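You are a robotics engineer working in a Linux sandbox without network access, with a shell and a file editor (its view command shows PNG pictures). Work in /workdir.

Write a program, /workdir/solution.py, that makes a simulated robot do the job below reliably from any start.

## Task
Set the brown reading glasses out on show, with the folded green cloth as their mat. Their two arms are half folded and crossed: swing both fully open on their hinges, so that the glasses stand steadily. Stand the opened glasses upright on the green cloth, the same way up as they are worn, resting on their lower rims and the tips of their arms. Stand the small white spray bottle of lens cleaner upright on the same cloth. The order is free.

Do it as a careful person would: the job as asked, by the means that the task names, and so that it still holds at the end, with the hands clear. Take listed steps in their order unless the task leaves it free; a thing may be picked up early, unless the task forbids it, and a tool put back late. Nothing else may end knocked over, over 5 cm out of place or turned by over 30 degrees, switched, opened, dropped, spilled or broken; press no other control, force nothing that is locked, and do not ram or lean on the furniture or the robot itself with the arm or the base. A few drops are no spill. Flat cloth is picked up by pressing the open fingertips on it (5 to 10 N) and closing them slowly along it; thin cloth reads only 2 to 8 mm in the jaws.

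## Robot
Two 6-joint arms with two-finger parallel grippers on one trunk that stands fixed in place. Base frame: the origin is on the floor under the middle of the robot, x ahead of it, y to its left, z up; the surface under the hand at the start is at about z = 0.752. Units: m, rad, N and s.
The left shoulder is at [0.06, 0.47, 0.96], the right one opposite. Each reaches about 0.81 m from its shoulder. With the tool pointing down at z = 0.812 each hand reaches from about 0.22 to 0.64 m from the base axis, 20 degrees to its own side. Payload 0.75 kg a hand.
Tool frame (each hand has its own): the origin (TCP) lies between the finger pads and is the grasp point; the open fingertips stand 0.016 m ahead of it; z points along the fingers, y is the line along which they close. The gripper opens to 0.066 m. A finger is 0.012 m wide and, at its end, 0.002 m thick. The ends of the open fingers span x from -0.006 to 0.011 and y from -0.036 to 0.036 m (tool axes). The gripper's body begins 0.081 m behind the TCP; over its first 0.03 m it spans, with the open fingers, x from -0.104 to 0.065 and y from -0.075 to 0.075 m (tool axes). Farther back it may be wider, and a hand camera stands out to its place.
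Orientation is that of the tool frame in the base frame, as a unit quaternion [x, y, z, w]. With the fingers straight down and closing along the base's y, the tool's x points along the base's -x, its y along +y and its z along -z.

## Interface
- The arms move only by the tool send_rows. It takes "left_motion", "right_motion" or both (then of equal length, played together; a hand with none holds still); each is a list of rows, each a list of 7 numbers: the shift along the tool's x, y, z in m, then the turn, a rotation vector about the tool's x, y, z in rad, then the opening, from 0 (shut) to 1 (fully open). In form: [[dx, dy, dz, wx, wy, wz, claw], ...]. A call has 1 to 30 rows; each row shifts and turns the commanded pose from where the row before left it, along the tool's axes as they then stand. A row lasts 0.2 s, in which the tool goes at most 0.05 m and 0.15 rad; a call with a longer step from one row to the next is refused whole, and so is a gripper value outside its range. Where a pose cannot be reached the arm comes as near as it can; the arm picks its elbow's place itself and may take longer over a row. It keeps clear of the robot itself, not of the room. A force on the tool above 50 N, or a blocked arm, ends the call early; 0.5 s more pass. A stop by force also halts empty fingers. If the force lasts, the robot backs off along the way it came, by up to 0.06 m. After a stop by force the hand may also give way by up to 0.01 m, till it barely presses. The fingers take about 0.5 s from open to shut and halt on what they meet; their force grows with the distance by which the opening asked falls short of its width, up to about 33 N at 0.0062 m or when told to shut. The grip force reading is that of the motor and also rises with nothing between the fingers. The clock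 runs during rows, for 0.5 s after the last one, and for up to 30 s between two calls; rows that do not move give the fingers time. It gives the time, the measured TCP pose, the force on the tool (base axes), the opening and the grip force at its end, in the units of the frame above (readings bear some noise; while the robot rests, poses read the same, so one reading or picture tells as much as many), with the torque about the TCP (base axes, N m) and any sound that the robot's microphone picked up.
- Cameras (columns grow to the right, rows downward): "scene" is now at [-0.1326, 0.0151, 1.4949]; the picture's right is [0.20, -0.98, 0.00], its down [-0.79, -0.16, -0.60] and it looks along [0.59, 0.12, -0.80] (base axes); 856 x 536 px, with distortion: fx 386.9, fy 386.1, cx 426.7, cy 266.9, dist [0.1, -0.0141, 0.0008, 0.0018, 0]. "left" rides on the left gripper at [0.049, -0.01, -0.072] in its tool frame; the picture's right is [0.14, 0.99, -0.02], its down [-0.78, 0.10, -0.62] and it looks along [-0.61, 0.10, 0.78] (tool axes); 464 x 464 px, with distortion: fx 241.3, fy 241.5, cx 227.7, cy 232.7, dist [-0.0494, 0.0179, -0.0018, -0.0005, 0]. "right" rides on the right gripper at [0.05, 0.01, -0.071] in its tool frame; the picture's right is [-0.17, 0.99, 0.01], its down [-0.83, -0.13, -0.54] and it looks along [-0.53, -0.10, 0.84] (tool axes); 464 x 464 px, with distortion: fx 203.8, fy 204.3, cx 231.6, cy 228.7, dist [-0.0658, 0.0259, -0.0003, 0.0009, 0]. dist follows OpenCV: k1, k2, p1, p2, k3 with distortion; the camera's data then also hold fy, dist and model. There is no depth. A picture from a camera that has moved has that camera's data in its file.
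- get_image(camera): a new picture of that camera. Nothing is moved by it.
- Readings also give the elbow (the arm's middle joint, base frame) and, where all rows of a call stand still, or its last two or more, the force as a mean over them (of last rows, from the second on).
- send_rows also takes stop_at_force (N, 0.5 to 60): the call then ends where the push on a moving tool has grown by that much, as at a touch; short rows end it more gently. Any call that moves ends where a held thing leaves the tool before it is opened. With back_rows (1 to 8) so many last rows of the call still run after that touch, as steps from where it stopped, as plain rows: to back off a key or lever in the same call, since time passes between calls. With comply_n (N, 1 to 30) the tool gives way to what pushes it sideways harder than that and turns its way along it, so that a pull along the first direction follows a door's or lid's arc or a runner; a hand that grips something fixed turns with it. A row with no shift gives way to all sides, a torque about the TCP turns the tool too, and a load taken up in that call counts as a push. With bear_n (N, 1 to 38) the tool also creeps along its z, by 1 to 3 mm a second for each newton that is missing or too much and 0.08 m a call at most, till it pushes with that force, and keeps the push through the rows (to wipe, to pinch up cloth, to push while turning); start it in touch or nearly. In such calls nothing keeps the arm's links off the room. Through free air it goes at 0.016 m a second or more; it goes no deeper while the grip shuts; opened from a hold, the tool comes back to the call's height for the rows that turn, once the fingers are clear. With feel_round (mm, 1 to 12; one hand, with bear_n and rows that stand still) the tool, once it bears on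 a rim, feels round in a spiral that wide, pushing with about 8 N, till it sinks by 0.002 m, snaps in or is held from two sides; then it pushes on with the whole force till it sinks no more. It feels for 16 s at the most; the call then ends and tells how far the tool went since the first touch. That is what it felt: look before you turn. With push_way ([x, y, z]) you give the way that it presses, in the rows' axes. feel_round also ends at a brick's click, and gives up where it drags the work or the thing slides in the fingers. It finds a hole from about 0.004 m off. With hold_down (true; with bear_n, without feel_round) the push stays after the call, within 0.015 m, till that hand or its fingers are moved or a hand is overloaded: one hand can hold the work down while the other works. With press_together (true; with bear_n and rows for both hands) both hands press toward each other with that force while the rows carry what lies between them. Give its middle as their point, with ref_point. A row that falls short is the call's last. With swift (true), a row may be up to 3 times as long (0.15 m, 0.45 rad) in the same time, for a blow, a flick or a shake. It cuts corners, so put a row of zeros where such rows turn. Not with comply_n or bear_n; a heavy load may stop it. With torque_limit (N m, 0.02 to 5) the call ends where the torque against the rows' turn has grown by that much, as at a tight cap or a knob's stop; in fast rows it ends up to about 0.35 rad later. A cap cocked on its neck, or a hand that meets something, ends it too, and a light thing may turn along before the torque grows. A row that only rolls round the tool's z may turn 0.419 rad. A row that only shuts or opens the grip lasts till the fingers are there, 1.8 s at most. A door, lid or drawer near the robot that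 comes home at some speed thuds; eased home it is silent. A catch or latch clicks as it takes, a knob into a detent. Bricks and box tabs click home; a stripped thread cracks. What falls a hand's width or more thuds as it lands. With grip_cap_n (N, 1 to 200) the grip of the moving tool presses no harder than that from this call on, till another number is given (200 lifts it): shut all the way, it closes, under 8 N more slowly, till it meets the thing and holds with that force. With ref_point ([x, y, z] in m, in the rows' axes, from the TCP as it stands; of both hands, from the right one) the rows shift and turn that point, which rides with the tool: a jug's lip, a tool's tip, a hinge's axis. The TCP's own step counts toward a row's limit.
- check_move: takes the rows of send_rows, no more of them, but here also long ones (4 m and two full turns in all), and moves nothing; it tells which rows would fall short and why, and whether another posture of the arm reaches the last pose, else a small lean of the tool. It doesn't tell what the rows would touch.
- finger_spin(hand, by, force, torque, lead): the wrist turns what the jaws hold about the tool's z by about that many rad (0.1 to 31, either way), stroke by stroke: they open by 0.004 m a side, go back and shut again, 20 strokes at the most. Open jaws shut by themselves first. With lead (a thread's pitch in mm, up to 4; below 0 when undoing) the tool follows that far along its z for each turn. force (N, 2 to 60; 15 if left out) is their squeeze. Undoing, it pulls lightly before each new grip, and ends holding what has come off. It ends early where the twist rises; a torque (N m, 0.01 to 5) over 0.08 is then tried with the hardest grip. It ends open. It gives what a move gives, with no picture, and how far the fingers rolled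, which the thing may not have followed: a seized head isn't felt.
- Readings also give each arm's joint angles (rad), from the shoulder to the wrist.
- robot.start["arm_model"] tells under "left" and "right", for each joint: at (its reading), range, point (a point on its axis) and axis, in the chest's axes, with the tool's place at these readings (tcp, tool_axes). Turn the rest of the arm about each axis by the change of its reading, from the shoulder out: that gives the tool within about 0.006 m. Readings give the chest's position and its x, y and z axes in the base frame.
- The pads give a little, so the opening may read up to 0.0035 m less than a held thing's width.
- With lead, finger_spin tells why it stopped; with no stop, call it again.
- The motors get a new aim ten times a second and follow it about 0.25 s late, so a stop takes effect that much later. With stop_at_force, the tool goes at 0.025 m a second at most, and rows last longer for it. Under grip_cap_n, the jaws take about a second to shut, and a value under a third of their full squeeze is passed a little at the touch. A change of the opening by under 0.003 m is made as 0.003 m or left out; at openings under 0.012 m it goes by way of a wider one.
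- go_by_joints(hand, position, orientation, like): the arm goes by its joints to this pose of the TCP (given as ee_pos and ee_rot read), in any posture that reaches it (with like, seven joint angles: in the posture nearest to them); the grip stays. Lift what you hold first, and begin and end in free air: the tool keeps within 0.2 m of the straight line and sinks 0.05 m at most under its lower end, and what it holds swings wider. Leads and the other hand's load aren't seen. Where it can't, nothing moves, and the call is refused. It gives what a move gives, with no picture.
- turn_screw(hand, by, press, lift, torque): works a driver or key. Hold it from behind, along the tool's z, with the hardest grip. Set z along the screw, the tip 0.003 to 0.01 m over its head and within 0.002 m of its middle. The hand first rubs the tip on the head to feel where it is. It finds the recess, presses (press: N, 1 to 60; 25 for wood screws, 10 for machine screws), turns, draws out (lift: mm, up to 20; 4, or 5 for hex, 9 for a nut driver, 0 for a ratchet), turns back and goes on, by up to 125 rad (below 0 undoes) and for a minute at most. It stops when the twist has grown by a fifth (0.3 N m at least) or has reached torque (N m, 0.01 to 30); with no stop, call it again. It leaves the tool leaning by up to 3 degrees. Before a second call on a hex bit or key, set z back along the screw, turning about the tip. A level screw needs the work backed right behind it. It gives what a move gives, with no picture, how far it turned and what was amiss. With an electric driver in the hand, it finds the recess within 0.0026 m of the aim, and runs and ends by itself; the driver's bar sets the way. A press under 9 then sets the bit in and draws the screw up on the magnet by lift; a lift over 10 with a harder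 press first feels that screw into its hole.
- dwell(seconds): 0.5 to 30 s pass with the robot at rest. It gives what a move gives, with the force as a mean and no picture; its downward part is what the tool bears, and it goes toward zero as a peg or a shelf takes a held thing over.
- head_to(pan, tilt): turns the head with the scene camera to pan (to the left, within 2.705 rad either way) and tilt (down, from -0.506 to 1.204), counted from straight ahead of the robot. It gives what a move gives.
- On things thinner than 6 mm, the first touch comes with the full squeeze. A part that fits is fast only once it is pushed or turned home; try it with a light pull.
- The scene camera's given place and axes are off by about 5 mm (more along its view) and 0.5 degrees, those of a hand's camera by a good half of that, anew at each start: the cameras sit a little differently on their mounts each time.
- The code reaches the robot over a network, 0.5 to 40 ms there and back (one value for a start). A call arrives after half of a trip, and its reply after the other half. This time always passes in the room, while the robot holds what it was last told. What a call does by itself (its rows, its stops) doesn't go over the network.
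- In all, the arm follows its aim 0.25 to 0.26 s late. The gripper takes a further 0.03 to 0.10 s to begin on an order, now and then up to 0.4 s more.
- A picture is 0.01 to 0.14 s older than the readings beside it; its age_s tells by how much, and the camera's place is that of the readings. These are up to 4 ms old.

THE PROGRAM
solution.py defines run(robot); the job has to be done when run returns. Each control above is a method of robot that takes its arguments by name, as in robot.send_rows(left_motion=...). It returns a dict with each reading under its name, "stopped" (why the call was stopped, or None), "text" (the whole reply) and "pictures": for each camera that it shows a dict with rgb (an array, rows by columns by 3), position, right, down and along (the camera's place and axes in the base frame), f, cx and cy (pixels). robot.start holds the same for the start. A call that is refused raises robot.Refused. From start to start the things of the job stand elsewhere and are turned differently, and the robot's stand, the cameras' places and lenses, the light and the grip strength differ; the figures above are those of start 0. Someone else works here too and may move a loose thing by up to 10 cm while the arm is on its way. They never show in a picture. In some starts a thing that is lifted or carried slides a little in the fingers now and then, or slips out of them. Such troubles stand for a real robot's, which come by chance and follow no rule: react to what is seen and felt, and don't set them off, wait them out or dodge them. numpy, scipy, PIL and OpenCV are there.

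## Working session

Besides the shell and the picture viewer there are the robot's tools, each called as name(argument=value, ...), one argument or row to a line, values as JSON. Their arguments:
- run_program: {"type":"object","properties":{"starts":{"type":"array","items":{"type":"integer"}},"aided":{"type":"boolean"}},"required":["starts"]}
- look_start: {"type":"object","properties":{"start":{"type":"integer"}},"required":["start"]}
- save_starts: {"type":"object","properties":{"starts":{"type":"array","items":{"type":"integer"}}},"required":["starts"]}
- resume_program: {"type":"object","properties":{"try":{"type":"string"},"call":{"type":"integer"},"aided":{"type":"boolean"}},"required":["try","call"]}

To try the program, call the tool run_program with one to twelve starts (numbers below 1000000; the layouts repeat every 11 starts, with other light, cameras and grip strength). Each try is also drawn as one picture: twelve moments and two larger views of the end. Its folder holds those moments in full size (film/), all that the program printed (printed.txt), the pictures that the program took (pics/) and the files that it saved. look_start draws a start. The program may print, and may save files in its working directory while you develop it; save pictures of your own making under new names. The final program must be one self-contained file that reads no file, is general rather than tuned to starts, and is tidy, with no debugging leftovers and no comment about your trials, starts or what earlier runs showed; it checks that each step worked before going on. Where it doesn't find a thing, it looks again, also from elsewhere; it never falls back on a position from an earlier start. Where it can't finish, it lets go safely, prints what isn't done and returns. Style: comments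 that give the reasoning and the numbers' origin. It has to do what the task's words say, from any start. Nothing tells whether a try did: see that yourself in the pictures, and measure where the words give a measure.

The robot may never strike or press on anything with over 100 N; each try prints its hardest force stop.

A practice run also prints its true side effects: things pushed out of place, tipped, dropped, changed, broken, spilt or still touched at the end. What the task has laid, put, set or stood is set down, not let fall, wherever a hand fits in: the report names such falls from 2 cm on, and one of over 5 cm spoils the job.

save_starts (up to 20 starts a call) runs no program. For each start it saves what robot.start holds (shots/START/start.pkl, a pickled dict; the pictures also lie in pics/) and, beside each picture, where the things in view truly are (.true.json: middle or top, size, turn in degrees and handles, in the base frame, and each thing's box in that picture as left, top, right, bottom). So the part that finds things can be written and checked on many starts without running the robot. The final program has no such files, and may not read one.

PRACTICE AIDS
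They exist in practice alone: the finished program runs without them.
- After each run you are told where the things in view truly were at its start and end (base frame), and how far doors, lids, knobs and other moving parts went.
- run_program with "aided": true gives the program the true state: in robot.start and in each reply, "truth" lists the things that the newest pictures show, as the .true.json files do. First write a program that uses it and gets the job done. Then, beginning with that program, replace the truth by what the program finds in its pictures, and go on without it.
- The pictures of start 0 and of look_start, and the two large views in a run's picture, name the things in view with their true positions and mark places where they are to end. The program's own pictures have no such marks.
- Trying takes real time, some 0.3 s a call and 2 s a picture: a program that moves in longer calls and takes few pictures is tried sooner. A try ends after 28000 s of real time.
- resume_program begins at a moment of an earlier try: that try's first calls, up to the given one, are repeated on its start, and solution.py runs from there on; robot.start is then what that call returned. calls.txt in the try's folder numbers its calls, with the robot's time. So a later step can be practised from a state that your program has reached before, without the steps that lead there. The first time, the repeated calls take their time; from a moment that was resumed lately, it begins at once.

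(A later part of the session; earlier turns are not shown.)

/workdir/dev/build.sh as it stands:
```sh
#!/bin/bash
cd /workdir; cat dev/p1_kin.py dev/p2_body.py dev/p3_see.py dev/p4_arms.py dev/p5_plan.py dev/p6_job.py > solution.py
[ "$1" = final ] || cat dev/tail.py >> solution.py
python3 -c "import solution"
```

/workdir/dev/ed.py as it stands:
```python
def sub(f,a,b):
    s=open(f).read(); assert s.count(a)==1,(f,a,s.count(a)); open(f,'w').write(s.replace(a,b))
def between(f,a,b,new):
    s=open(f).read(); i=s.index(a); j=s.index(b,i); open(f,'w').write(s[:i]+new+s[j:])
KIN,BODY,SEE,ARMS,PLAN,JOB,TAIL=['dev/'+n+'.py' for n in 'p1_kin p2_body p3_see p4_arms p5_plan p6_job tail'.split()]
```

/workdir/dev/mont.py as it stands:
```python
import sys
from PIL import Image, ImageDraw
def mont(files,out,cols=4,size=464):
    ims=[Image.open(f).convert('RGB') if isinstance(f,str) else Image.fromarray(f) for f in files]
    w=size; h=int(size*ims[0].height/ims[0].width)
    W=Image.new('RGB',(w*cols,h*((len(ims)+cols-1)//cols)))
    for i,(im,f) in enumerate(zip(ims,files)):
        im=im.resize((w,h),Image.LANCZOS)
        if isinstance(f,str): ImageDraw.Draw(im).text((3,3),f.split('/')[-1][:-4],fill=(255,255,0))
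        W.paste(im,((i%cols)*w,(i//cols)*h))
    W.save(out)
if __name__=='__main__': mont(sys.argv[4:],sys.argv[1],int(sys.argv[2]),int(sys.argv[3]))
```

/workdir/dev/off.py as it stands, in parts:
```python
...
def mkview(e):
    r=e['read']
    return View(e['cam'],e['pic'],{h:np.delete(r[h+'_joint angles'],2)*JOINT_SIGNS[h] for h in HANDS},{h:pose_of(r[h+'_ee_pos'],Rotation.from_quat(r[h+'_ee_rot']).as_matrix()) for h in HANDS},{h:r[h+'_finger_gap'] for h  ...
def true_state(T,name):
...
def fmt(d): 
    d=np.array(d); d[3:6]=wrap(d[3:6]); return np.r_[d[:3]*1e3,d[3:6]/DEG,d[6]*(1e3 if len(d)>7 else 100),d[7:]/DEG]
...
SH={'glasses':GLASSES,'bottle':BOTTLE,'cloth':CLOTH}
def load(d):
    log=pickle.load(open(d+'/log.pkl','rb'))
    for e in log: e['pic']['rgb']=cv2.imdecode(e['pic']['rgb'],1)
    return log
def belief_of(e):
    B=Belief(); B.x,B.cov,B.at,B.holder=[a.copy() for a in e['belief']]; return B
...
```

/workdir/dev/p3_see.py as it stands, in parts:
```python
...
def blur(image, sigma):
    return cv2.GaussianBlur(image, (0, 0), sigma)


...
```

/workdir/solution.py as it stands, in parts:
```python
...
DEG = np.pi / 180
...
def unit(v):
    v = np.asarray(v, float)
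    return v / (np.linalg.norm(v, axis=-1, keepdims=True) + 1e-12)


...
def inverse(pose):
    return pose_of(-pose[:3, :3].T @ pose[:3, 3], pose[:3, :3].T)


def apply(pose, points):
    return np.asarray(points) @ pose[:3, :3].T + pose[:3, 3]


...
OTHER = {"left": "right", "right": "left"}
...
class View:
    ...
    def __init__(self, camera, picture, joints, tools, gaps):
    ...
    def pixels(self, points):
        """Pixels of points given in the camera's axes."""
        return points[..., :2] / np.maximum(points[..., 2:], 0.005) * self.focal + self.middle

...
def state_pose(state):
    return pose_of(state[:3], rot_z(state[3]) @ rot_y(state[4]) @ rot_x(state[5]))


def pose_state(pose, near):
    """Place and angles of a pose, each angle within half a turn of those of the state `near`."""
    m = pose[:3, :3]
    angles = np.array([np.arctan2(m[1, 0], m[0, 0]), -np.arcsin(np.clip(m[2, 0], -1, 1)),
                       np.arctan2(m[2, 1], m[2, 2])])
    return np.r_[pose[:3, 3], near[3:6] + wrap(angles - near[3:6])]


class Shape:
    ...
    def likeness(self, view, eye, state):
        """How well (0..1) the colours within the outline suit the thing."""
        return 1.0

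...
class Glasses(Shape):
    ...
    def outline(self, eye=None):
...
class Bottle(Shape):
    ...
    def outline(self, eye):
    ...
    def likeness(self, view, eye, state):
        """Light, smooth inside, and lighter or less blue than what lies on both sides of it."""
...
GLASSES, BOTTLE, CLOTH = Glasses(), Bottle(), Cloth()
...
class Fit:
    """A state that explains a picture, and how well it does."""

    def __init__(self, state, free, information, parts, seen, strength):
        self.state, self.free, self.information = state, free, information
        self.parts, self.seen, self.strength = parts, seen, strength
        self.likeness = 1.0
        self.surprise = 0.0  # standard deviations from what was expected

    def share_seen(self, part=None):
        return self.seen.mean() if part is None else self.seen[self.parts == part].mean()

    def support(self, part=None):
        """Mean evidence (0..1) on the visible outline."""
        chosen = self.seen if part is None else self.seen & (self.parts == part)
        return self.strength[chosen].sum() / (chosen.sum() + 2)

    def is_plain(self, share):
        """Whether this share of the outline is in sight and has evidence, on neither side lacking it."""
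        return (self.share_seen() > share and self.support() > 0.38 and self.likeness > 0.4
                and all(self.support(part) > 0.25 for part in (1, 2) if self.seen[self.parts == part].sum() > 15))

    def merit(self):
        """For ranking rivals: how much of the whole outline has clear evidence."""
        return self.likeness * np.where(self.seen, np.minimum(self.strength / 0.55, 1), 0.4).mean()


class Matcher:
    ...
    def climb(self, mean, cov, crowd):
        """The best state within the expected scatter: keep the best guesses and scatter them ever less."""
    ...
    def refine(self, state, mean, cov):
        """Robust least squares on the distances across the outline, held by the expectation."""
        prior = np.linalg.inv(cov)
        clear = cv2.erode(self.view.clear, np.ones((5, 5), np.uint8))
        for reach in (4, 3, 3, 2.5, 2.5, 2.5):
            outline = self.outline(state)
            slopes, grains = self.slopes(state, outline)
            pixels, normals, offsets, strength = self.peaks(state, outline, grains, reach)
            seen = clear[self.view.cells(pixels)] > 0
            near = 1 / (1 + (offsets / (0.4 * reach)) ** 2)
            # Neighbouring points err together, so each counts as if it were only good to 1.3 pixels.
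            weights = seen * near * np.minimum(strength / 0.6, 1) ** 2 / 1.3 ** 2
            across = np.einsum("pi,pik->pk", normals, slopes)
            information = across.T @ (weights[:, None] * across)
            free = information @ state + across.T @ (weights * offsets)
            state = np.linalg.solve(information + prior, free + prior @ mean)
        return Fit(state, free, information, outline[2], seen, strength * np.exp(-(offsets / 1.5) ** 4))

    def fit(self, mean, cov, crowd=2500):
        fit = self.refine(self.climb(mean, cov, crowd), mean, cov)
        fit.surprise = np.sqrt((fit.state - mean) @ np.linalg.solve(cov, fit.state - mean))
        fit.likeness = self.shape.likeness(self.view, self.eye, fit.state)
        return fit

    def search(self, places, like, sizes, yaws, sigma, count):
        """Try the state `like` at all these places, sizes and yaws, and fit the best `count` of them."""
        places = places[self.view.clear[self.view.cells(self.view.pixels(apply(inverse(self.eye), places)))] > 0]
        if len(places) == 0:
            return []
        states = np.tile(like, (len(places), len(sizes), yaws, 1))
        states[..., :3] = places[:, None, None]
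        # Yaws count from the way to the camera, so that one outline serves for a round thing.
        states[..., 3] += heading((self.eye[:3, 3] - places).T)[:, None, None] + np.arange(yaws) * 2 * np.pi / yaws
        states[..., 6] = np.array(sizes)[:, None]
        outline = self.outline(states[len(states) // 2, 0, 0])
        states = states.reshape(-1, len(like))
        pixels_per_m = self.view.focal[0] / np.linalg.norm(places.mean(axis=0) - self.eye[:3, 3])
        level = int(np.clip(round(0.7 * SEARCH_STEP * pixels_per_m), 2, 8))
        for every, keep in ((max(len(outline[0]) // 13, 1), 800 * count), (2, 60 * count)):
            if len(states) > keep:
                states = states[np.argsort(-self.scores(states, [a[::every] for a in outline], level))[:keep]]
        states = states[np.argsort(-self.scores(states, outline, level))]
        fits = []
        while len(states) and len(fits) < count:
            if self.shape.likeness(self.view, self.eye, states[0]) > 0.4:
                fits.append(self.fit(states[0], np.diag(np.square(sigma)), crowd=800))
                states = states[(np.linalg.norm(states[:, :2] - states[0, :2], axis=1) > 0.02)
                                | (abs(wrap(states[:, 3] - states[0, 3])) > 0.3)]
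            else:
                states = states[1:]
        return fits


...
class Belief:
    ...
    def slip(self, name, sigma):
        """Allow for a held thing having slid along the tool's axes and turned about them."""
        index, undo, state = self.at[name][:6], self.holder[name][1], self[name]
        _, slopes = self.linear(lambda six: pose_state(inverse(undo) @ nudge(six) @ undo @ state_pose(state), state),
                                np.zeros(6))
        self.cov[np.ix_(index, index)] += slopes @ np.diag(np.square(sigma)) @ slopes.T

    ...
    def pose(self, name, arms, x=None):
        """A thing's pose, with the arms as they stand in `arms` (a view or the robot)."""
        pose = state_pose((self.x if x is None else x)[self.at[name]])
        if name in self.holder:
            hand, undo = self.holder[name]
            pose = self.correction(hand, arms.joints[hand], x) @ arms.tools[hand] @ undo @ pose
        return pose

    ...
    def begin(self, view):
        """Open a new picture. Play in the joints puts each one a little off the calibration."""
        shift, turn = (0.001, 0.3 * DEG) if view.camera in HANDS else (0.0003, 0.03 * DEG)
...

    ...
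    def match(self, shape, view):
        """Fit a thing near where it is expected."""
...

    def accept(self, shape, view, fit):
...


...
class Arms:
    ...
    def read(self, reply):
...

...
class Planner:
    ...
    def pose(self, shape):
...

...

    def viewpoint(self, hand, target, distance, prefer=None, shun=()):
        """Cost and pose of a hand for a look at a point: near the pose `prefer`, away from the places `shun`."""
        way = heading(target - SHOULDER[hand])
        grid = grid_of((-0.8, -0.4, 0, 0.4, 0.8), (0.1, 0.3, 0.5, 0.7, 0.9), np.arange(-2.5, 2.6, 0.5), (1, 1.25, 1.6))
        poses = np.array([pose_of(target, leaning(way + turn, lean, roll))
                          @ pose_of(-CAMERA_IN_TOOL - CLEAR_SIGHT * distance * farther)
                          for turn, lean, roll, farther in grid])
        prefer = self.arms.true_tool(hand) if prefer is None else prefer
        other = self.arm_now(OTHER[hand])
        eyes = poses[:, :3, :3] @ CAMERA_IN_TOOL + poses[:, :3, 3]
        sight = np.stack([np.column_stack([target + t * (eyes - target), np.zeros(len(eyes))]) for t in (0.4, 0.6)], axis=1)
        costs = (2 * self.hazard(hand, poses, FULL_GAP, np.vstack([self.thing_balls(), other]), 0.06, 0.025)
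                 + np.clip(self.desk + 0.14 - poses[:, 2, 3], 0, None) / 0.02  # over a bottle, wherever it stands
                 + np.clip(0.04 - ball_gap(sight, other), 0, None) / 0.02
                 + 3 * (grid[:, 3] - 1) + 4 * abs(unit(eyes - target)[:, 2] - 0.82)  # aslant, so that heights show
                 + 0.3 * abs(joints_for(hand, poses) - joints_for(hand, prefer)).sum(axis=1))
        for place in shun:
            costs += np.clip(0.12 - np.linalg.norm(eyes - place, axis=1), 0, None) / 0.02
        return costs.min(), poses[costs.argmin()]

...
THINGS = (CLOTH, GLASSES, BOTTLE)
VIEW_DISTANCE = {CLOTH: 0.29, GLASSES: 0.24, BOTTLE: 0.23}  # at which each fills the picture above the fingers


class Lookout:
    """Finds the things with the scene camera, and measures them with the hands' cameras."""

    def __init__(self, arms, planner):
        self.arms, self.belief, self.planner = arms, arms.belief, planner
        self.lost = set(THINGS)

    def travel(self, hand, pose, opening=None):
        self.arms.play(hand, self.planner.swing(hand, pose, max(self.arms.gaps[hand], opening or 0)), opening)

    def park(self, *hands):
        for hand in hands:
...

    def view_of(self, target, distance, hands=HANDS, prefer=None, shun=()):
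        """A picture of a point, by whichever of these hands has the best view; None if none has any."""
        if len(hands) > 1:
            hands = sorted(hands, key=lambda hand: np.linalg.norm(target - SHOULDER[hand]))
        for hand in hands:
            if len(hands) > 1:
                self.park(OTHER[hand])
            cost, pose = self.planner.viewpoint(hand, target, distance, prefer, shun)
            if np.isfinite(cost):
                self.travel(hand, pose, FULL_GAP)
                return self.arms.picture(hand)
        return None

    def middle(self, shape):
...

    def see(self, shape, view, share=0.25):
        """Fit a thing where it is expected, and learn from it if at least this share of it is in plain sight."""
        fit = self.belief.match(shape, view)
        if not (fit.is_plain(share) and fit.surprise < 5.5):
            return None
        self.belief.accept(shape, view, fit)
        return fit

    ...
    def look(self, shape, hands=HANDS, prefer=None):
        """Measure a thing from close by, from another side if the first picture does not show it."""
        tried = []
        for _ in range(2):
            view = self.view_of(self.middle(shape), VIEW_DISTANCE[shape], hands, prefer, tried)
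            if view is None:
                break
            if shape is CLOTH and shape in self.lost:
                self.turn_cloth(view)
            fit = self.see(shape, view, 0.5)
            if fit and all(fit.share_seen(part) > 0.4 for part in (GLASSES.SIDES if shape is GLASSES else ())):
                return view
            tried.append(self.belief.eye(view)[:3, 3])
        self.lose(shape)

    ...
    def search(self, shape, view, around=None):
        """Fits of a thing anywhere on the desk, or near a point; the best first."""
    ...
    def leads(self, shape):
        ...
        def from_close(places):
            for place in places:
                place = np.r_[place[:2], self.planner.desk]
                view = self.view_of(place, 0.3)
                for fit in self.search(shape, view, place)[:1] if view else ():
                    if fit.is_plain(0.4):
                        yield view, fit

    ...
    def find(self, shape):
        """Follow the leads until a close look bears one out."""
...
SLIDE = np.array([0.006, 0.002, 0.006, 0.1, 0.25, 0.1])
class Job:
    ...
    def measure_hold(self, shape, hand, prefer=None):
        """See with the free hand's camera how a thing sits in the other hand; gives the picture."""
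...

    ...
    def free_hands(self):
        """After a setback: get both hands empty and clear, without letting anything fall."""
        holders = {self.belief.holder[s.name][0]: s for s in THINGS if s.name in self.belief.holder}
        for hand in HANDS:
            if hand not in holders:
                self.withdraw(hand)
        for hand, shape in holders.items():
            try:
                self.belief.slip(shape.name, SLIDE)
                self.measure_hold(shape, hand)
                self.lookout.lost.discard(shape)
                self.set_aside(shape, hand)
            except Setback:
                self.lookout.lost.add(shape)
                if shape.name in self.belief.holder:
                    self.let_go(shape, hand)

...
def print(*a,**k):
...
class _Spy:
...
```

View /workdir/v/a.png

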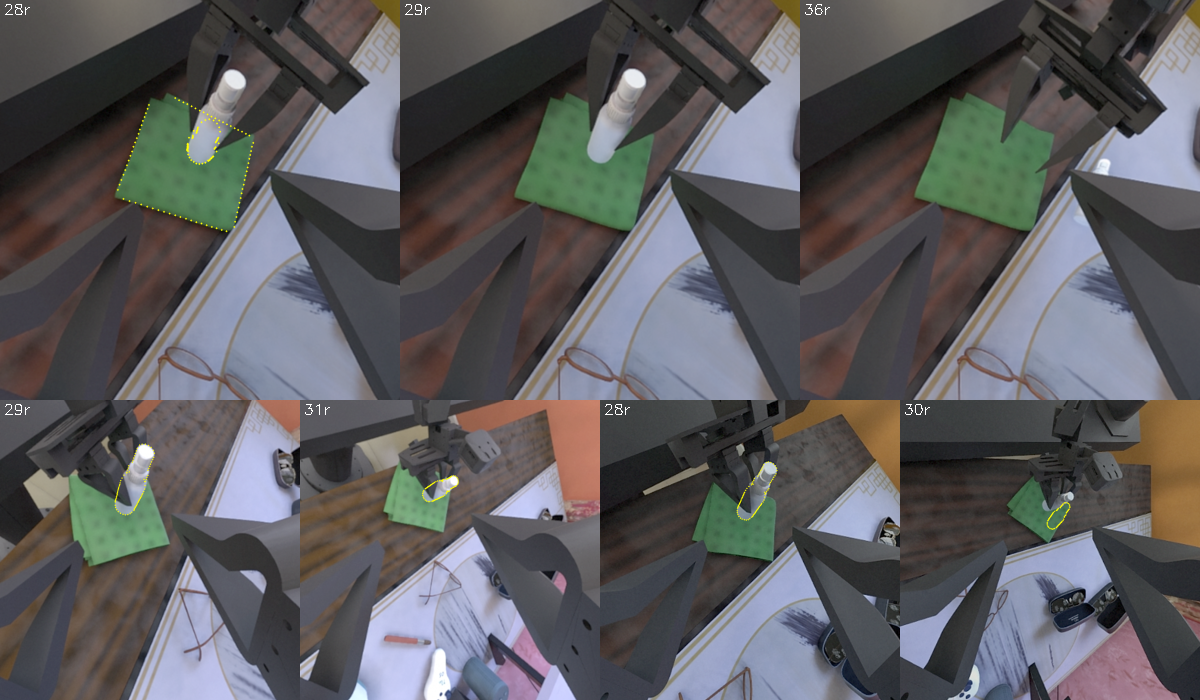

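```bash
cd /workdir && sed -n '/^def run(robot):/h;//!H;${x;p}' solution.py > dev/exp_cloth.py && cat > /tmp/e.py <<'E'
exec(open('dev/ed.py').read())
between(SEE,"    def fit(self, mean, cov, crowd=2500):","    def search(self, places",'''    def fit(self, mean, cov, crowd=2500, spreads=(0.02, 0.2, 1)):
        """The best of the fits begun near the expectation and far from it; a far one has to be clearly better."""
        fits = [self.refine(self.climb(mean, cov * spread, crowd), mean, cov) for spread in spreads]
        fit = max(fits, key=lambda fit: fit.merit() - 0.006 * fit.surprise ** 2)
        fit.likeness = self.shape.likeness(self.view, self.eye, fit.state)
        return fit

''')
sub(SEE,"crowd=800))","800, [1]))")
sub(SEE,"        return Fit(state, free, information, outline[2], seen, strength * np.exp(-(offsets / 1.5) ** 4))","""        surprise = np.sqrt((state - mean) @ prior @ (state - mean))
        return Fit(state, free, information, surprise, outline[2], seen, strength * np.exp(-(offsets / 1.5) ** 4))""")
sub(SEE,"def __init__(self, state, free, information, parts, seen, strength):","def __init__(self, state, free, information, surprise, parts, seen, strength):")
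sub(SEE,"self.surprise = 0.0  #","self.surprise = surprise  #")
sub(SEE," and self.support() > 0.38 and self.likeness > 0.4\n"," and self.support() > 0.38\n")
sub(JOB,"        if not (fit.is_plain(share) and fit.surprise < 5.5):\n","        if not fit.is_plain(share) or fit.surprise > 5.5 or (shape in self.lost and fit.likeness < 0.4):\n")
sub(JOB,"                    if fit.is_plain(0.4):","                    if fit.is_plain(0.4) and fit.likeness > 0.4:")
sub(JOB,"            fit = self.see(shape, view, 0.5)\n","            fit = self.see(shape, view, 0.2 if shape.name in self.belief.holder else 0.5)\n")
sub(PLAN,"abs(unit(eyes - target)[:, 2] - 0.82)  # aslant, so that heights show","abs(unit(eyes - target)[:, 2] - np.sin(slope))")
sub(PLAN,"def viewpoint(self, hand, target, distance, prefer=None, shun=()):","def viewpoint(self, hand, target, distance, slope, prefer=None, shun=()):")
between(JOB,"VIEW_DISTANCE = {","\n\n\nclass Lookout",'''# The distance at which each fills the picture above the fingers, and a slope of sight at which its height shows.
SIGHT = {CLOTH: (0.29, 55 * DEG), GLASSES: (0.24, 55 * DEG), BOTTLE: (0.23, 42 * DEG)}
SEARCH_SIGHT = (0.3, 55 * DEG)''')
sub(JOB,"def view_of(self, target, distance,","def view_of(self, target, sight,")
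sub(JOB,"viewpoint(hand, target, distance, prefer, shun)","viewpoint(hand, target, *sight, prefer, shun)")
sub(JOB,"VIEW_DISTANCE[shape]","SIGHT[shape]")
sub(JOB,"self.view_of(place, 0.3)","self.view_of(place, SEARCH_SIGHT)")
sub(JOB,'''                self.belief.slip(shape.name, SLIDE)
                self.measure_hold(shape, hand)
                self.lookout.lost.discard(shape)
''','''                self.lookout.lost.discard(shape)
                self.belief.slip(shape.name, SLIDE)
                self.measure_hold(shape, hand)
''')
E
python3 /tmp/e.py; cat > dev/refit.py <<'E'
# usage: refit.py rundir callnos : redo logged matches offline
exec(open('dev/off.py').read())
for e in load(sys.argv[1]):
    if str(e['n']) not in sys.argv[2:]: continue
    for (name,st,eye),b in zip(e.get('fits',[]),e.get('before',[])):
        B=belief_of(dict(belief=b)); v=mkview(e); B.begin(v); t=time.time(); f=B.match(SH[name],v); t=time.time()-t; B.accept(SH[name],v,f)
        try: err=fmt(np.r_[pose_state(B.pose(name,v),np.zeros(6)),B[name][6:]]-true_state(e['truth'],name))
        except KeyError: err=''
        print(e['n'],name,f'sup {f.support():.2f} seen {f.share_seen():.2f} sur {f.surprise:.1f} L{f.likeness:.2f} t{t:.1f}',err)
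E
python3 dev/refit.py runs/011_start9 28; python3 dev/refit.py runs/011_start0 28 30; python3 dev/refit.py runs/011_start4 29 31;  python3 dev/refit.py runs/009_start2 27 30 60 65 86; dev/build.sh; cat dev/exp_cloth.py >> solution.py
```

```text
28 bottle sup 0.78 seen 0.42 sur 0.3 L1.00 t0.3 [ -2.7   2.1  -0.2 172.3   0.1   0.2   0.7]
28 cloth sup 0.65 seen 0.80 sur 2.8 L1.00 t0.2 [ 0.4 -0.8  0.8  0.   0.2 -0.2 -0.1]
28 bottle sup 0.81 seen 0.23 sur 0.5 L0.00 t0.3 [   0.3    3.    -0.2 -163.5    1.1   -0.6    2.1]
30 bottle sup 0.73 seen 0.11 sur 0.7 L0.00 t0.2 [   0.4    2.3    0.  -163.4    1.3   -0.2    2.1]
29 bottle sup 0.82 seen 0.39 sur 0.8 L0.82 t0.3 [  -3.9   -1.1   -1.9 -163.7    0.7   -1.9    2.5]
31 bottle sup 0.82 seen 0.31 sur 0.6 L0.00 t0.3 [  -3.8   -2.3   -1.  -164.4    1.1   -1.2    2.5]
27 glasses sup 0.72 seen 0.31 sur 1.0 L1.00 t0.5 [-0.4 -2.4  4.9 -0.6 -0.6  1.   0.8  0.6  0.4]
30 glasses sup 0.69 seen 0.32 sur 1.7 L1.00 t0.3 [ 2.3 -3.7  3.2  0.9 -6.7 -6.1  0.9  0.6  0.4]
60 glasses sup 0.55 seen 0.19 sur 1.3 L1.00 t0.3 [ 4.6 -1.1  4.3  0.6  0.5  3.9 -0.   1.6  0. ]
60 glasses sup 0.47 seen 0.42 sur 2.4 L1.00 t0.4 [  5.    0.2  -4.2   6.4 -23.7  -5.6  -0.    0.7   1. ]
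60 cloth sup 0.62 seen 0.26 sur 1.7 L1.00 t0.2 [ 3.3 -1.6  5.8  1.4 -0.5 -0.4 -0.3]
65 glasses sup 0.29 seen 0.38 sur 1.7 L1.00 t0.3 [  2.4   0.6  -0.7   4.1 -20.5  -5.3   0.1   0.9   0.6]
65 glasses sup 0.31 seen 0.55 sur 1.6 L1.00 t0.4 [ -2.6   2.4   6.8   4.2 -33.5  -6.8   0.1   0.6   1.1]
86 glasses sup 0.54 seen 0.12 sur 0.9 L1.00 t0.3 [ 4.4 -2.5  2.   1.7 -2.   3.9 -0.6  1.6  0.6]
```

run_program(
  starts=[9,4],
  aided=true,
)

```text
start 9: the program ran to its end; ended at 209 s after 128 calls; force stops 0; side effects: spray tipped; picture: runs/012_start9/film.png
truly, at the start (base frame, m): reading glasses left temple middle [0.471, -0.064, 0.762], turned to 33.8 degrees (shut 84.0, open 0.0); reading glasses right temple middle [0.498, -0.052, 0.762], turned to 41.3 degrees (shut 88.0, open 0.0); reading glasses middle [0.475, 0.01, 0.762], turned -169.0 degrees; folded cleaning cloth middle [0.285, 0.186, 0.748]; spray bottle middle [0.487, 0.153, 0.782], turned -88.0 degrees; spray cap middle [0.487, 0.153, 0.838], turned -88.0 degrees; spray pump middle [0.487, 0.153, 0.79], turned -88.0 degrees; grey sunglasses middle [0.617, 0.253, 0.757], turned -95.0 degrees; blue glasses case middle [0.61, 0.254, 0.75], turned -94.0 degrees; blue glasses case lid middle [0.663, 0.251, 0.788], turned to 100.0 degrees (shut 0.0, open 100.0); cleaner lid middle [0.543, -0.379, 0.832], turned to -0.0 degrees (shut 0.0, open 98.0); lens brush middle [0.593, -0.203, 0.747], turned -72.0 degrees; cleaner start button middle [0.486, -0.444, 0.823], slid to -0.0 (shut 0.0, open 0.002); ultrasonic cleaner middle [0.532, -0.38, 0.781], turned -86.0 degrees
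truly, at the end (base frame, m): reading glasses left temple middle [0.471, -0.064, 0.762], turned to 33.8 degrees (shut 84.0, open 0.0); reading glasses right temple middle [0.498, -0.052, 0.762], turned to 41.3 degrees (shut 88.0, open 0.0); reading glasses middle [0.475, 0.01, 0.762], turned -169.0 degrees; folded cleaning cloth middle [0.285, 0.186, 0.748]; spray bottle middle [0.312, 0.212, 0.77], turned 33.0 degrees; spray pump middle [0.308, 0.218, 0.77], turned 33.0 degrees; spray cap middle [0.282, 0.26, 0.769], turned 34.0 degrees; spray button middle [0.281, 0.262, 0.769], slid to -0.0 (shut 0.0, open 0.004); blue glasses case middle [0.61, 0.254, 0.75], turned -94.0 degrees; grey sunglasses middle [0.617, 0.253, 0.757], turned -95.0 degrees; grey sunglasses left temple middle [0.629, 0.255, 0.747], turned to 83.5 degrees (shut 84.0, open 0.0); blue glasses case lid middle [0.663, 0.251, 0.788], turned to 100.0 degrees (shut 0.0, open 100.0)
truly, parts that move: reading glasses left temple turns from 84 (shut) to 0 (open) degrees: 33.8 at the start, 33.8 to 33.8 on the way, 33.8 at the end; reading glasses right temple turns from 88 (shut) to 0 (open) degrees: 41.3 at the start, 41.3 to 41.3 on the way, 41.3 at the end; blue glasses case lid turns from 0 (shut) to 100 (open) degrees: 100 at the start, 100 to 100 on the way, 100 at the end; cleaner lid turns from 0 (shut) to 98 (open) degrees: -0 at the start, -0 to -0 on the way, -0 at the end; cleaner start button slides from 0 (shut) to 2 (open) mm: -0 at the start, -0 to -0 on the way, -0 at the end; thumb stick turns from 0 (shut) to 20 (open) degrees: 0 at the start, 0 to 0 on the way, 0 at the end; spray button slides from 0 (shut) to 4 (open) mm: -0 at the start, -0 to -0 on the way, -0 at the end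; grey sunglasses right temple turns from 88 (shut) to 0 (open) degrees: 88.5 at the start, 88.5 to 88.5 on the way, 88.5 at the end

start 4: the program ran to its end; ended at 94 s after 49 calls; force stops 0; side effects: spray/cap is still touched; picture: runs/012_start4/film.png
truly, at the start (base frame, m): reading glasses left temple middle [0.576, -0.081, 0.811], turned to 34.7 degrees (shut 84.0, open 0.0); reading glasses right temple middle [0.603, -0.07, 0.811], turned to 40.7 degrees (shut 88.0, open 0.0); reading glasses middle [0.577, -0.009, 0.812], turned -166.0 degrees; folded cleaning cloth middle [0.348, 0.046, 0.798]; spray bottle middle [0.627, 0.13, 0.834], turned -114.0 degrees; spray cap middle [0.627, 0.13, 0.894], turned -114.0 degrees; spray pump middle [0.627, 0.13, 0.842], turned -114.0 degrees
truly, at the end (base frame, m): reading glasses left temple middle [0.576, -0.081, 0.811], turned to 34.7 degrees (shut 84.0, open 0.0); reading glasses right temple middle [0.603, -0.07, 0.811], turned to 40.7 degrees (shut 88.0, open 0.0); reading glasses middle [0.577, -0.009, 0.812], turned -166.0 degrees; folded cleaning cloth middle [0.348, 0.046, 0.798]; spray bottle middle [0.343, 0.063, 0.845], turned -105.0 degrees; spray pump middle [0.34, 0.063, 0.852], turned -105.0 degrees; spray cap middle [0.318, 0.068, 0.899], turned -105.0 degrees; spray button middle [0.316, 0.069, 0.902], slid to -0.0 (shut 0.0, open 0.004); lens brush middle [0.663, -0.201, 0.796], turned 31.0 degrees; blue glasses case middle [0.762, 0.223, 0.801], turned -99.0 degrees; grey sunglasses middle [0.769, 0.221, 0.807], turned -100.0 degrees
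truly, parts that move: reading glasses left temple turns from 84 (shut) to 0 (open) degrees: 34.7 at the start, 34.7 to 34.7 on the way, 34.7 at the end; reading glasses right temple turns from 88 (shut) to 0 (open) degrees: 40.7 at the start, 40.7 to 40.7 on the way, 40.7 at the end; cleaner start button slides from 0 (shut) to 2 (open) mm: -0 at the start, -0 to -0 on the way, -0 at the end; cleaner lid turns from 0 (shut) to 98 (open) degrees: -0 at the start, -0 to -0 on the way, -0 at the end; thumb stick turns from 0 (shut) to 20 (open) degrees: 0 at the start, 0 to 0 on the way, 0 at the end; grey sunglasses left temple turns from 84 (shut) to 0 (open) degrees: 83.5 at the start, 83.5 to 83.5 on the way, 83.5 at the end; blue glasses case lid turns from 0 (shut) to 100 (open) degrees: 100 at the start, 100 to 100 on the way, 100 at the end; lower controller button slides from 0 (shut) to 2 (open) mm: -0 at the start, -0 to -0 on the way, -0 at the end
```

```bash
cd /workdir && paste runs/012_start9/exp.txt runs/012_start4/exp.txt
```

```text
-24 20 foot [-25 24 16] tilt 3 [3 0]	-24 20 foot [-22 18 17] tilt 8 [7 -5]
-12 20 foot [-10 21 16] tilt 6 [-6 -2]	-12 20 foot [-12 19 16] tilt 7 [-2 -7]
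0 20 foot [0 24 17] tilt 13 [-12 -4]	0 20 foot [1 18 17] tilt 26 [-21 -13]
12 20 foot [18 25 18] tilt 7 [-7 -0]	
24 20 foot [27 22 18] tilt 4 [-3 -3]	
24 30 foot [27 36 18] tilt 6 [-4 -5]	
12 30 foot [16 35 16] tilt 7 [-5 -5]	
0 30 foot [2 35 16] tilt 7 [-2 -7]	
-12 30 foot [-10 33 15] tilt 8 [4 -7]	
-24 30 foot [-24 36 15] tilt 7 [1 -7]	
-24 40 foot [-22 46 16] tilt 15 [3 -14]	
-12 40 foot [-39 31 32] tilt 90 [5 -57]	
```

```bash
cd /workdir && cat > dev/exp_stereo.py <<'E'

def run(robot):
    global _spy,_job
    _spy=_Spy(robot); J=_job=Job(_spy); A=J.arms; P=J.planner; L=J.lookout; B=J.belief
    try:
        L.find(CLOTH); shun=[]
        for h in ('left','left','left','left','right','right','right'):
            L.park(OTHER[h])
            v=L.view_of(L.middle(CLOTH),(0.2,52*DEG),[h],None,shun)
            if v: L.see(CLOTH,v); shun.append(B.eye(v)[:3,3])
    except Exception: print(_tb.format_exc()[-500:])
    for e in _spy.log: e['pic']['rgb']=cv2.imencode('.png',e['pic']['rgb'])[1]
    _pk.dump(_spy.log,open('log.pkl','wb'))
E
dev/build.sh; cat dev/exp_stereo.py >> solution.py
cat > dev/t11.py <<'E'
exec(open('dev/off.py').read())
def orthos(d,N=200,half=.1):
    out=[]
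    for e in load(d):
        f=[f for f in e.get('fits',[]) if f[0]=='cloth']
        if not f or e['cam']=='scene': continue
        _,st,eye=f[-1]; v=mkview(e); B=belief_of(e); B.begin(v)
        g=np.linspace(-half,half,N+1); X,Y=np.meshgrid(g,-g); P=np.stack([X,Y,0*X+CLOTH.TOP],-1)*st[6]
        px=v.pixels(apply(inverse(eye)@state_pose(st),P)).astype('float32')
        out.append(dict(n=e['n'],im=cv2.remap(v.rgb,px,None,cv2.INTER_CUBIC),ok=cv2.remap(v.clear,px,None,cv2.INTER_NEAREST),eye=apply(inverse(state_pose(st)),eye[:3,3])/st[6],v=v,cam=inverse(eye)@state_pose(st),s=st[6]))
    return out
if __name__=='__main__':
    O=orthos(sys.argv[1]); ims=[]
    for o in O:
        g=o['im'][...,1].astype(float); m=np.median(g[50:150,50:150]); im=np.clip(128+(g/m-1)*450,0,255).astype('uint8')*o['ok']
        ims.append(cv2.resize(np.dstack([im]*3),(300,300))); print(o['n'],o['eye']*1e3)
    mont(ims,'v/a.png',4,300)
E
```

```text
(no output)
```

run_program(
  starts=[9,4,0],
  aided=true,
)

```text
start 9: the program ran to its end; ended at 53 s after 22 calls; force stops 0; side effects: none; picture: runs/013_start9/film.png
truly, at the start (base frame, m): reading glasses left temple middle [0.471, -0.064, 0.762], turned to 33.8 degrees (shut 84.0, open 0.0); reading glasses right temple middle [0.498, -0.052, 0.762], turned to 41.3 degrees (shut 88.0, open 0.0); reading glasses middle [0.475, 0.01, 0.762], turned -169.0 degrees; folded cleaning cloth middle [0.285, 0.186, 0.748]; spray bottle middle [0.487, 0.153, 0.782], turned -88.0 degrees; spray cap middle [0.487, 0.153, 0.838], turned -88.0 degrees; spray pump middle [0.487, 0.153, 0.79], turned -88.0 degrees; grey sunglasses middle [0.617, 0.253, 0.757], turned -95.0 degrees; blue glasses case middle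 [0.61, 0.254, 0.75], turned -94.0 degrees; blue glasses case lid middle [0.663, 0.251, 0.788], turned to 100.0 degrees (shut 0.0, open 100.0); cleaner lid middle [0.543, -0.379, 0.832], turned to -0.0 degrees (shut 0.0, open 98.0); lens brush middle [0.593, -0.203, 0.747], turned -72.0 degrees; cleaner start button middle [0.486, -0.444, 0.823], slid to -0.0 (shut 0.0, open 0.002); ultrasonic cleaner middle [0.532, -0.38, 0.781], turned -86.0 degrees
truly, at the end (base frame, m): reading glasses left temple middle [0.471, -0.064, 0.762], turned to 33.8 degrees (shut 84.0, open 0.0); reading glasses right temple middle [0.498, -0.052, 0.762], turned to 41.3 degrees (shut 88.0, open 0.0); reading glasses middle [0.475, 0.01, 0.762], turned -169.0 degrees; folded cleaning cloth middle [0.285, 0.186, 0.748]; spray bottle middle [0.487, 0.153, 0.782], turned -88.0 degrees; spray cap middle [0.487, 0.153, 0.838], turned -88.0 degrees; spray pump middle [0.487, 0.153, 0.79], turned -88.0 degrees; grey sunglasses middle [0.617, 0.253, 0.757], turned -95.0 degrees; blue glasses case middle [0.61, 0.254, 0.75], turned -94.0 degrees
truly, parts that move: reading glasses left temple turns from 84 (shut) to 0 (open) degrees: 33.8 at the start, 33.8 to 33.8 on the way, 33.8 at the end; reading glasses right temple turns from 88 (shut) to 0 (open) degrees: 41.3 at the start, 41.3 to 41.3 on the way, 41.3 at the end; blue glasses case lid turns from 0 (shut) to 100 (open) degrees: 100 at the start, 100 to 100 on the way, 100 at the end; cleaner lid turns from 0 (shut) to 98 (open) degrees: -0 at the start, -0 to -0 on the way, -0 at the end; cleaner start button slides from 0 (shut) to 2 (open) mm: -0 at the start, -0 to -0 on the way, -0 at the end; grey sunglasses left temple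 turns from 84 (shut) to 0 (open) degrees: 83.5 at the start, 83.5 to 83.5 on the way, 83.5 at the end

start 4: the program ran to its end; ended at 52 s after 22 calls; force stops 0; side effects: none; picture: runs/013_start4/film.png
truly, at the start (base frame, m): reading glasses left temple middle [0.576, -0.081, 0.811], turned to 34.7 degrees (shut 84.0, open 0.0); reading glasses right temple middle [0.603, -0.07, 0.811], turned to 40.7 degrees (shut 88.0, open 0.0); reading glasses middle [0.577, -0.009, 0.812], turned -166.0 degrees; folded cleaning cloth middle [0.348, 0.046, 0.798]; spray bottle middle [0.627, 0.13, 0.834], turned -114.0 degrees; spray cap middle [0.627, 0.13, 0.894], turned -114.0 degrees; spray pump middle [0.627, 0.13, 0.842], turned -114.0 degrees
truly, at the end (base frame, m): reading glasses left temple middle [0.576, -0.081, 0.811], turned to 34.7 degrees (shut 84.0, open 0.0); reading glasses right temple middle [0.603, -0.07, 0.811], turned to 40.7 degrees (shut 88.0, open 0.0); reading glasses middle [0.577, -0.009, 0.812], turned -166.0 degrees; folded cleaning cloth middle [0.348, 0.046, 0.798]; spray bottle middle [0.627, 0.13, 0.834], turned -114.0 degrees; spray button middle [0.627, 0.13, 0.897], slid to -0.0 (shut 0.0, open 0.004); spray cap middle [0.627, 0.13, 0.894], turned -114.0 degrees; spray pump middle [0.627, 0.13, 0.842], turned -114.0 degrees; lens brush middle [0.663, -0.201, 0.796], turned 31.0 degrees
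truly, parts that move: reading glasses left temple turns from 84 (shut) to 0 (open) degrees: 34.7 at the start, 34.7 to 34.7 on the way, 34.7 at the end; reading glasses right temple turns from 88 (shut) to 0 (open) degrees: 40.7 at the start, 40.7 to 40.7 on the way, 40.7 at the end; cleaner start button slides from 0 (shut) to 2 (open) mm: -0 at the start, -0 to -0 on the way, -0 at the end; cleaner lid turns from 0 (shut) to 98 (open) degrees: -0 at the start, -0 to -0 on the way, -0 at the end; spray button slides from 0 (shut) to 4 (open) mm: -0 at the start, -0 to -0 on the way, -0 at the end

start 0: the program ran to its end; ended at 53 s after 21 calls; force stops 0; side effects: none; picture: runs/013_start0/film.png
truly, at the start (base frame, m): reading glasses left temple middle [0.476, -0.09, 0.773], turned to 34.4 degrees (shut 84.0, open 0.0); reading glasses right temple middle [0.496, -0.111, 0.774], turned to 40.0 degrees (shut 88.0, open 0.0); reading glasses middle [0.54, -0.067, 0.774], turned 124.0 degrees; folded cleaning cloth middle [0.316, 0.161, 0.762]; spray bottle middle [0.553, 0.088, 0.795], turned -130.0 degrees; spray cap middle [0.553, 0.088, 0.852], turned -130.0 degrees; spray pump middle [0.553, 0.088, 0.803], turned -130.0 degrees; cleaner lid middle [0.487, -0.447, 0.846], turned to -0.0 degrees (shut 0.0, open 98.0); lens brush middle [0.556, -0.31, 0.76], turned -38.0 degrees; cleaner start button middle [0.421, -0.502, 0.836], slid to -0.0 (shut 0.0, open 0.002); ultrasonic cleaner middle [0.477, -0.446, 0.795], turned -95.0 degrees; thumb stick middle [0.669, -0.18, 0.806], turned to 0.0 degrees (shut 0.0, open 20.0)
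truly, at the end (base frame, m): reading glasses left temple middle [0.476, -0.09, 0.773], turned to 34.4 degrees (shut 84.0, open 0.0); reading glasses right temple middle [0.496, -0.111, 0.774], turned to 40.0 degrees (shut 88.0, open 0.0); reading glasses middle [0.54, -0.067, 0.774], turned 124.0 degrees; folded cleaning cloth middle [0.316, 0.161, 0.762]; spray bottle middle [0.553, 0.088, 0.795], turned -130.0 degrees; spray cap middle [0.553, 0.088, 0.852], turned -130.0 degrees; spray pump middle [0.553, 0.088, 0.803], turned -130.0 degrees
truly, parts that move: reading glasses left temple turns from 84 (shut) to 0 (open) degrees: 34.4 at the start, 34.4 to 34.4 on the way, 34.4 at the end; reading glasses right temple turns from 88 (shut) to 0 (open) degrees: 40 at the start, 40 to 40 on the way, 40 at the end; cleaner lid turns from 0 (shut) to 98 (open) degrees: -0 at the start, -0 to -0 on the way, -0 at the end; cleaner start button slides from 0 (shut) to 2 (open) mm: -0 at the start, -0 to -0 on the way, -0 at the end; thumb stick turns from 0 (shut) to 20 (open) degrees: 0 at the start, 0 to 0 on the way, 0 at the end; monitor power button slides from 0 (shut) to 2 (open) mm: -0 at the start, -0 to -0 on the way, -0 at the end; blue glasses case lid turns from 0 (shut) to 100 (open) degrees: 100 at the start, 100 to 100 on the way, 100 at the end; grey sunglasses left temple turns from 84 (shut) to 0 (open) degrees: 83.5 at the start, 83.5 to 83.5 on the way, 83.5 at the end
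```

```bash
cd /workdir && python3 dev/t11.py runs/013_start9
```

```text
6 [ -11.2 -149.1  270.3]
8 [  29.8 -142.   215.4]
10 [ -79.6 -149.1  193.6]
12 [-56.8 -33.8 200.1]
14 [ 25.5   4.  257. ]
18 [103.   95.  205.6]
20 [ 14.7 161.4 194.7]
22 [169.6 -20.8 189.8]
```

View /workdir/v/a.png

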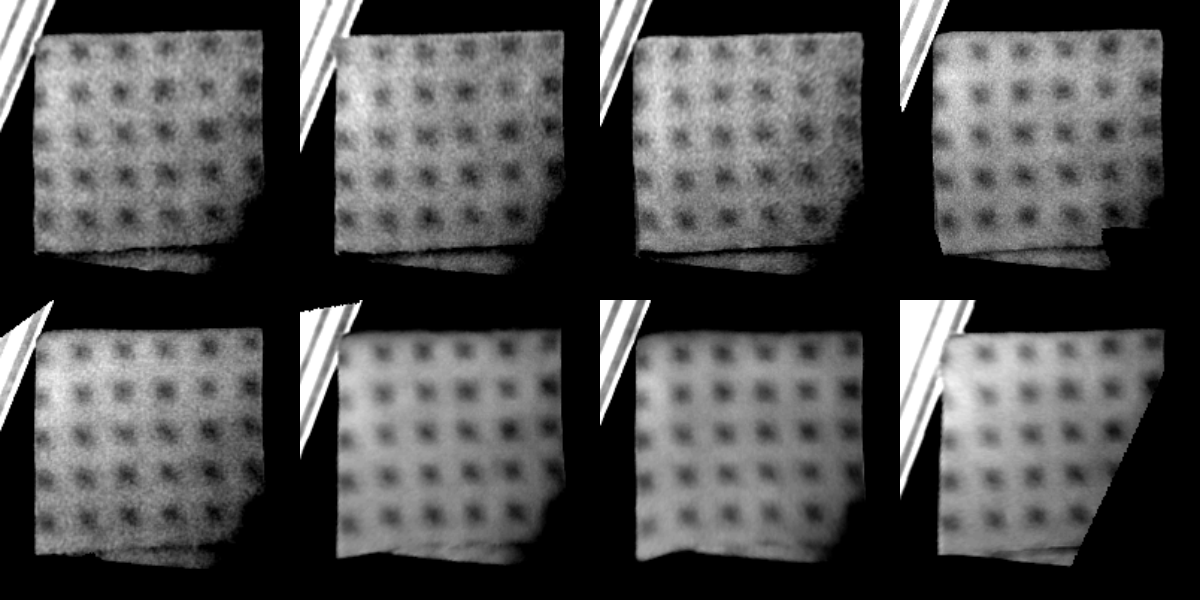

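```bash
cd /workdir && cat > dev/t12.py <<'E'
__name__='x'; exec(open('dev/t11.py').read())
from scipy.optimize import least_squares
ims=[]
for d in sys.argv[1:]:
    O=orthos(d); g=np.linspace(-.1,.1,201); X,Y=np.meshgrid(g,-g)
    inner=((abs(X)<.07)&(Y<.074)&(Y>-.057)).astype('float32')
    def warp(o,H,off=(0,0)):
        px=o['v'].pixels(apply(o['cam'],np.stack([X+off[0],Y+off[1],0*X+H],-1)*o['s'])).astype('float32')
        m=cv2.erode(cv2.remap(o['v'].clear,px,None,cv2.INTER_NEAREST),np.ones((5,5),'uint8'))*inner; L=cv2.remap(o['v'].log.mean(2),px,None,cv2.INTER_CUBIC)
        return (blur(L*m,1)/(blur(m,1)+1e-6)-blur(L*m,7)/(blur(m,7)+1e-6))*m,m
    H=0*X+.0135; offs=np.zeros((len(O),2))
    for it in range(3):
        W=[warp(o,H,f) for o,f in zip(O,offs)]; mean=sum(w for w,m in W)/(sum(m for w,m in W)+1e-6); gy,gx=np.gradient(mean)
        for k,(w,m) in enumerate(W):
            s=cv2.erode(m,np.ones((5,5)))>0; u=np.linalg.lstsq(np.c_[gx[s],-gy[s]],(mean-w)[s],rcond=None)[0]; offs[k]+=u*1e-3
        hs=np.arange(.006,.022,.0004); C=[]
        for h in hs:
            W=[warp(o,h,f) for o,f in zip(O,offs)]; n=sum(m for w,m in W)+1e-6; mean=sum(w for w,m in W)/n
            C.append(blur((sum(m*(w-mean)**2 for w,m in W)/np.maximum(n-1,1)).astype('float32'),6))
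        H=blur(hs[np.argmin(C,0)],2)
    print(d); print('x   ',*[f'{x:4d}' for x in range(-60,61,10)])
    for y in range(70,-51,-10): print(f'{y:4d}',*[f'{H[100-y,100+x]*1e3:4.1f}' for x in range(-60,61,10)])
    ims.append(cv2.resize(cv2.applyColorMap(np.clip((H-.0135)/.004*128+128,0,255).astype('uint8'),cv2.COLORMAP_JET)[...,::-1]*inner[...,None].astype('uint8'),(300,300)))
    G=np.array([o['im'][...,1]/np.median(o['im'][50:150,50:150,1])*np.where(o['ok'],1,np.nan) for o in O]); ims.append(cv2.resize(np.dstack([np.clip(128+(np.nanmedian(G,0)-1)*300,0,255).astype('uint8')]*3),(300,300)))
mont(ims[::2]+ims[1::2],'v/a.png',len(ims)//2,300)
E
python3 dev/t12.py runs/013_start{9,4,0} 2>/dev/null
```

```text
runs/013_start9
x     -60  -50  -40  -30  -20  -10    0   10   20   30   40   50   60
  70 13.2 12.7 13.0 13.1 12.9 13.6 14.3 14.1 14.3 14.3 14.3 14.4 14.5
  60 14.2 13.2 13.2 13.2 13.4 13.7 14.4 14.3 14.8 14.9 14.8 15.0 15.5
  50 14.3 13.0 12.9 12.9 12.7 12.9 13.6 13.6 13.5 14.1 14.0 14.5 15.6
  40 13.8 12.8 12.8 12.6 12.4 12.5 13.5 13.6 13.4 13.7 13.6 14.1 15.2
  30 13.1 12.5 12.7 12.7 12.4 12.4 13.4 13.6 13.6 13.8 13.9 14.4 15.2
  20 12.9 12.4 12.4 12.4 12.4 12.5 12.9 13.2 13.2 13.2 13.2 13.8 15.2
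  10 12.7 12.0 12.2 12.2 12.4 12.4 12.5 12.8 12.9 13.2 13.2 13.4 15.0
   0 12.2 12.0 12.0 12.0 12.4 12.0 12.3 12.8 12.8 13.2 13.2 13.7 14.8
 -10 12.9 12.0 12.0 12.0 12.3 12.3 12.3 12.8 12.8 13.2 13.2 13.4 14.4
 -20 13.3 12.0 12.0 12.0 12.0 12.0 12.1 12.3 12.4 12.8 12.8 12.8 13.9
 -30 14.2 12.0 12.1 12.0 12.0 12.0 12.1 12.2 12.3 12.5 12.7 13.1 14.0
 -40 14.6 12.4 12.2 12.0 12.0 12.0 12.2 12.6 12.5 12.8 12.8 13.4 14.3
 -50 14.6 12.0 11.8 11.9 11.6 12.0 12.1 12.8 12.8 13.1 12.8 13.2 13.6
runs/013_start4
x     -60  -50  -40  -30  -20  -10    0   10   20   30   40   50   60
  70 11.9 13.2 13.6 11.0 13.0 13.2 13.0 13.3 13.6 13.7 13.6 13.5 13.2
  60 13.9 13.9 13.3 11.7 13.4 13.6 13.6 14.0 14.2 14.2 14.0 14.0 13.9
  50 13.8 13.6 13.2 12.8 13.0 13.1 13.2 13.3 13.4 13.3 13.4 13.6 13.9
  40 13.6 13.2 13.2 12.8 12.8 13.2 13.2 13.2 13.2 13.0 13.1 13.2 13.3
  30 13.8 13.2 13.2 12.8 13.0 13.2 13.0 13.2 13.2 12.8 12.8 13.2 13.2
  20 13.4 12.8 12.8 12.7 12.8 12.8 12.5 12.7 12.8 12.8 12.8 13.0 13.4
  10 13.0 12.4 12.4 12.4 12.7 12.8 12.4 12.4 12.5 12.8 12.5 12.6 12.8
   0 13.1 12.4 12.5 12.4 12.8 12.8 12.4 12.4 12.4 12.4 12.4 12.4 12.9
 -10 13.5 12.7 12.8 12.5 12.4 12.4 12.4 12.4 12.4 12.4 12.4 12.4 13.5
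 -20 14.2 12.8 12.8 12.6 12.4 12.4 12.4 12.4 12.4 12.5 12.4 12.4 13.1
 -30 14.7 12.9 12.8 12.6 12.4 12.4 12.4 12.4 12.3 12.4 12.4 12.5 13.4
 -40 15.5 13.3 12.8 12.5 12.4 12.4 12.4 12.4 12.4 12.4 12.4 12.8 13.6
 -50 15.9 13.5 12.9 12.6 12.4 12.4 12.3 12.0 12.2 12.4 12.7 12.8 13.0
runs/013_start0
x     -60  -50  -40  -30  -20  -10    0   10   20   30   40   50   60
  70 12.5 12.8 12.8 13.0 13.2 13.0 13.2 13.6 13.7 14.0 14.1 13.8 13.9
  60 13.9 13.6 13.6 13.5 13.6 13.2 13.7 14.2 14.1 14.4 14.4 14.3 14.0
  50 14.0 13.6 13.6 12.9 13.0 12.9 13.2 13.3 13.6 13.6 13.6 13.6 14.0
  40 13.9 13.4 13.2 12.8 12.9 12.8 13.2 13.2 13.6 13.2 12.8 13.0 14.0
  30 14.0 13.3 12.8 12.7 13.1 13.2 13.1 13.2 13.5 13.2 13.1 12.6 13.7
  20 12.1 12.4 12.4 12.4 12.4 12.5 12.4 12.5 12.7 12.9 12.9 12.9 13.4
  10 12.6 12.4 12.8 12.7 12.4 12.2 12.4 12.7 12.1 12.6 12.8 13.0 13.7
   0 13.0 12.6 12.9 13.1 12.8 12.8 12.7 12.3 12.0 12.7 12.8 12.9 13.5
 -10 13.0 12.4 12.4 12.1 12.4 12.9 12.4 11.8 12.3 13.2 12.8 12.5 13.4
 -20 13.1 12.0 12.0 12.0 12.3 12.8 12.4 11.7 12.1 13.0 12.4 12.1 12.8
 -30 14.3 12.5 12.4 11.7 12.3 12.6 12.4 12.2 12.3 12.3 12.0 12.3 13.1
 -40 14.8 13.2 12.6 12.1 12.4 12.4 12.5 12.8 12.3 12.4 12.5 13.1 13.6
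 -50 14.8 13.3 12.5 12.0 12.4 12.4 12.6 12.6 12.0 12.1 12.5 13.0 13.3
```

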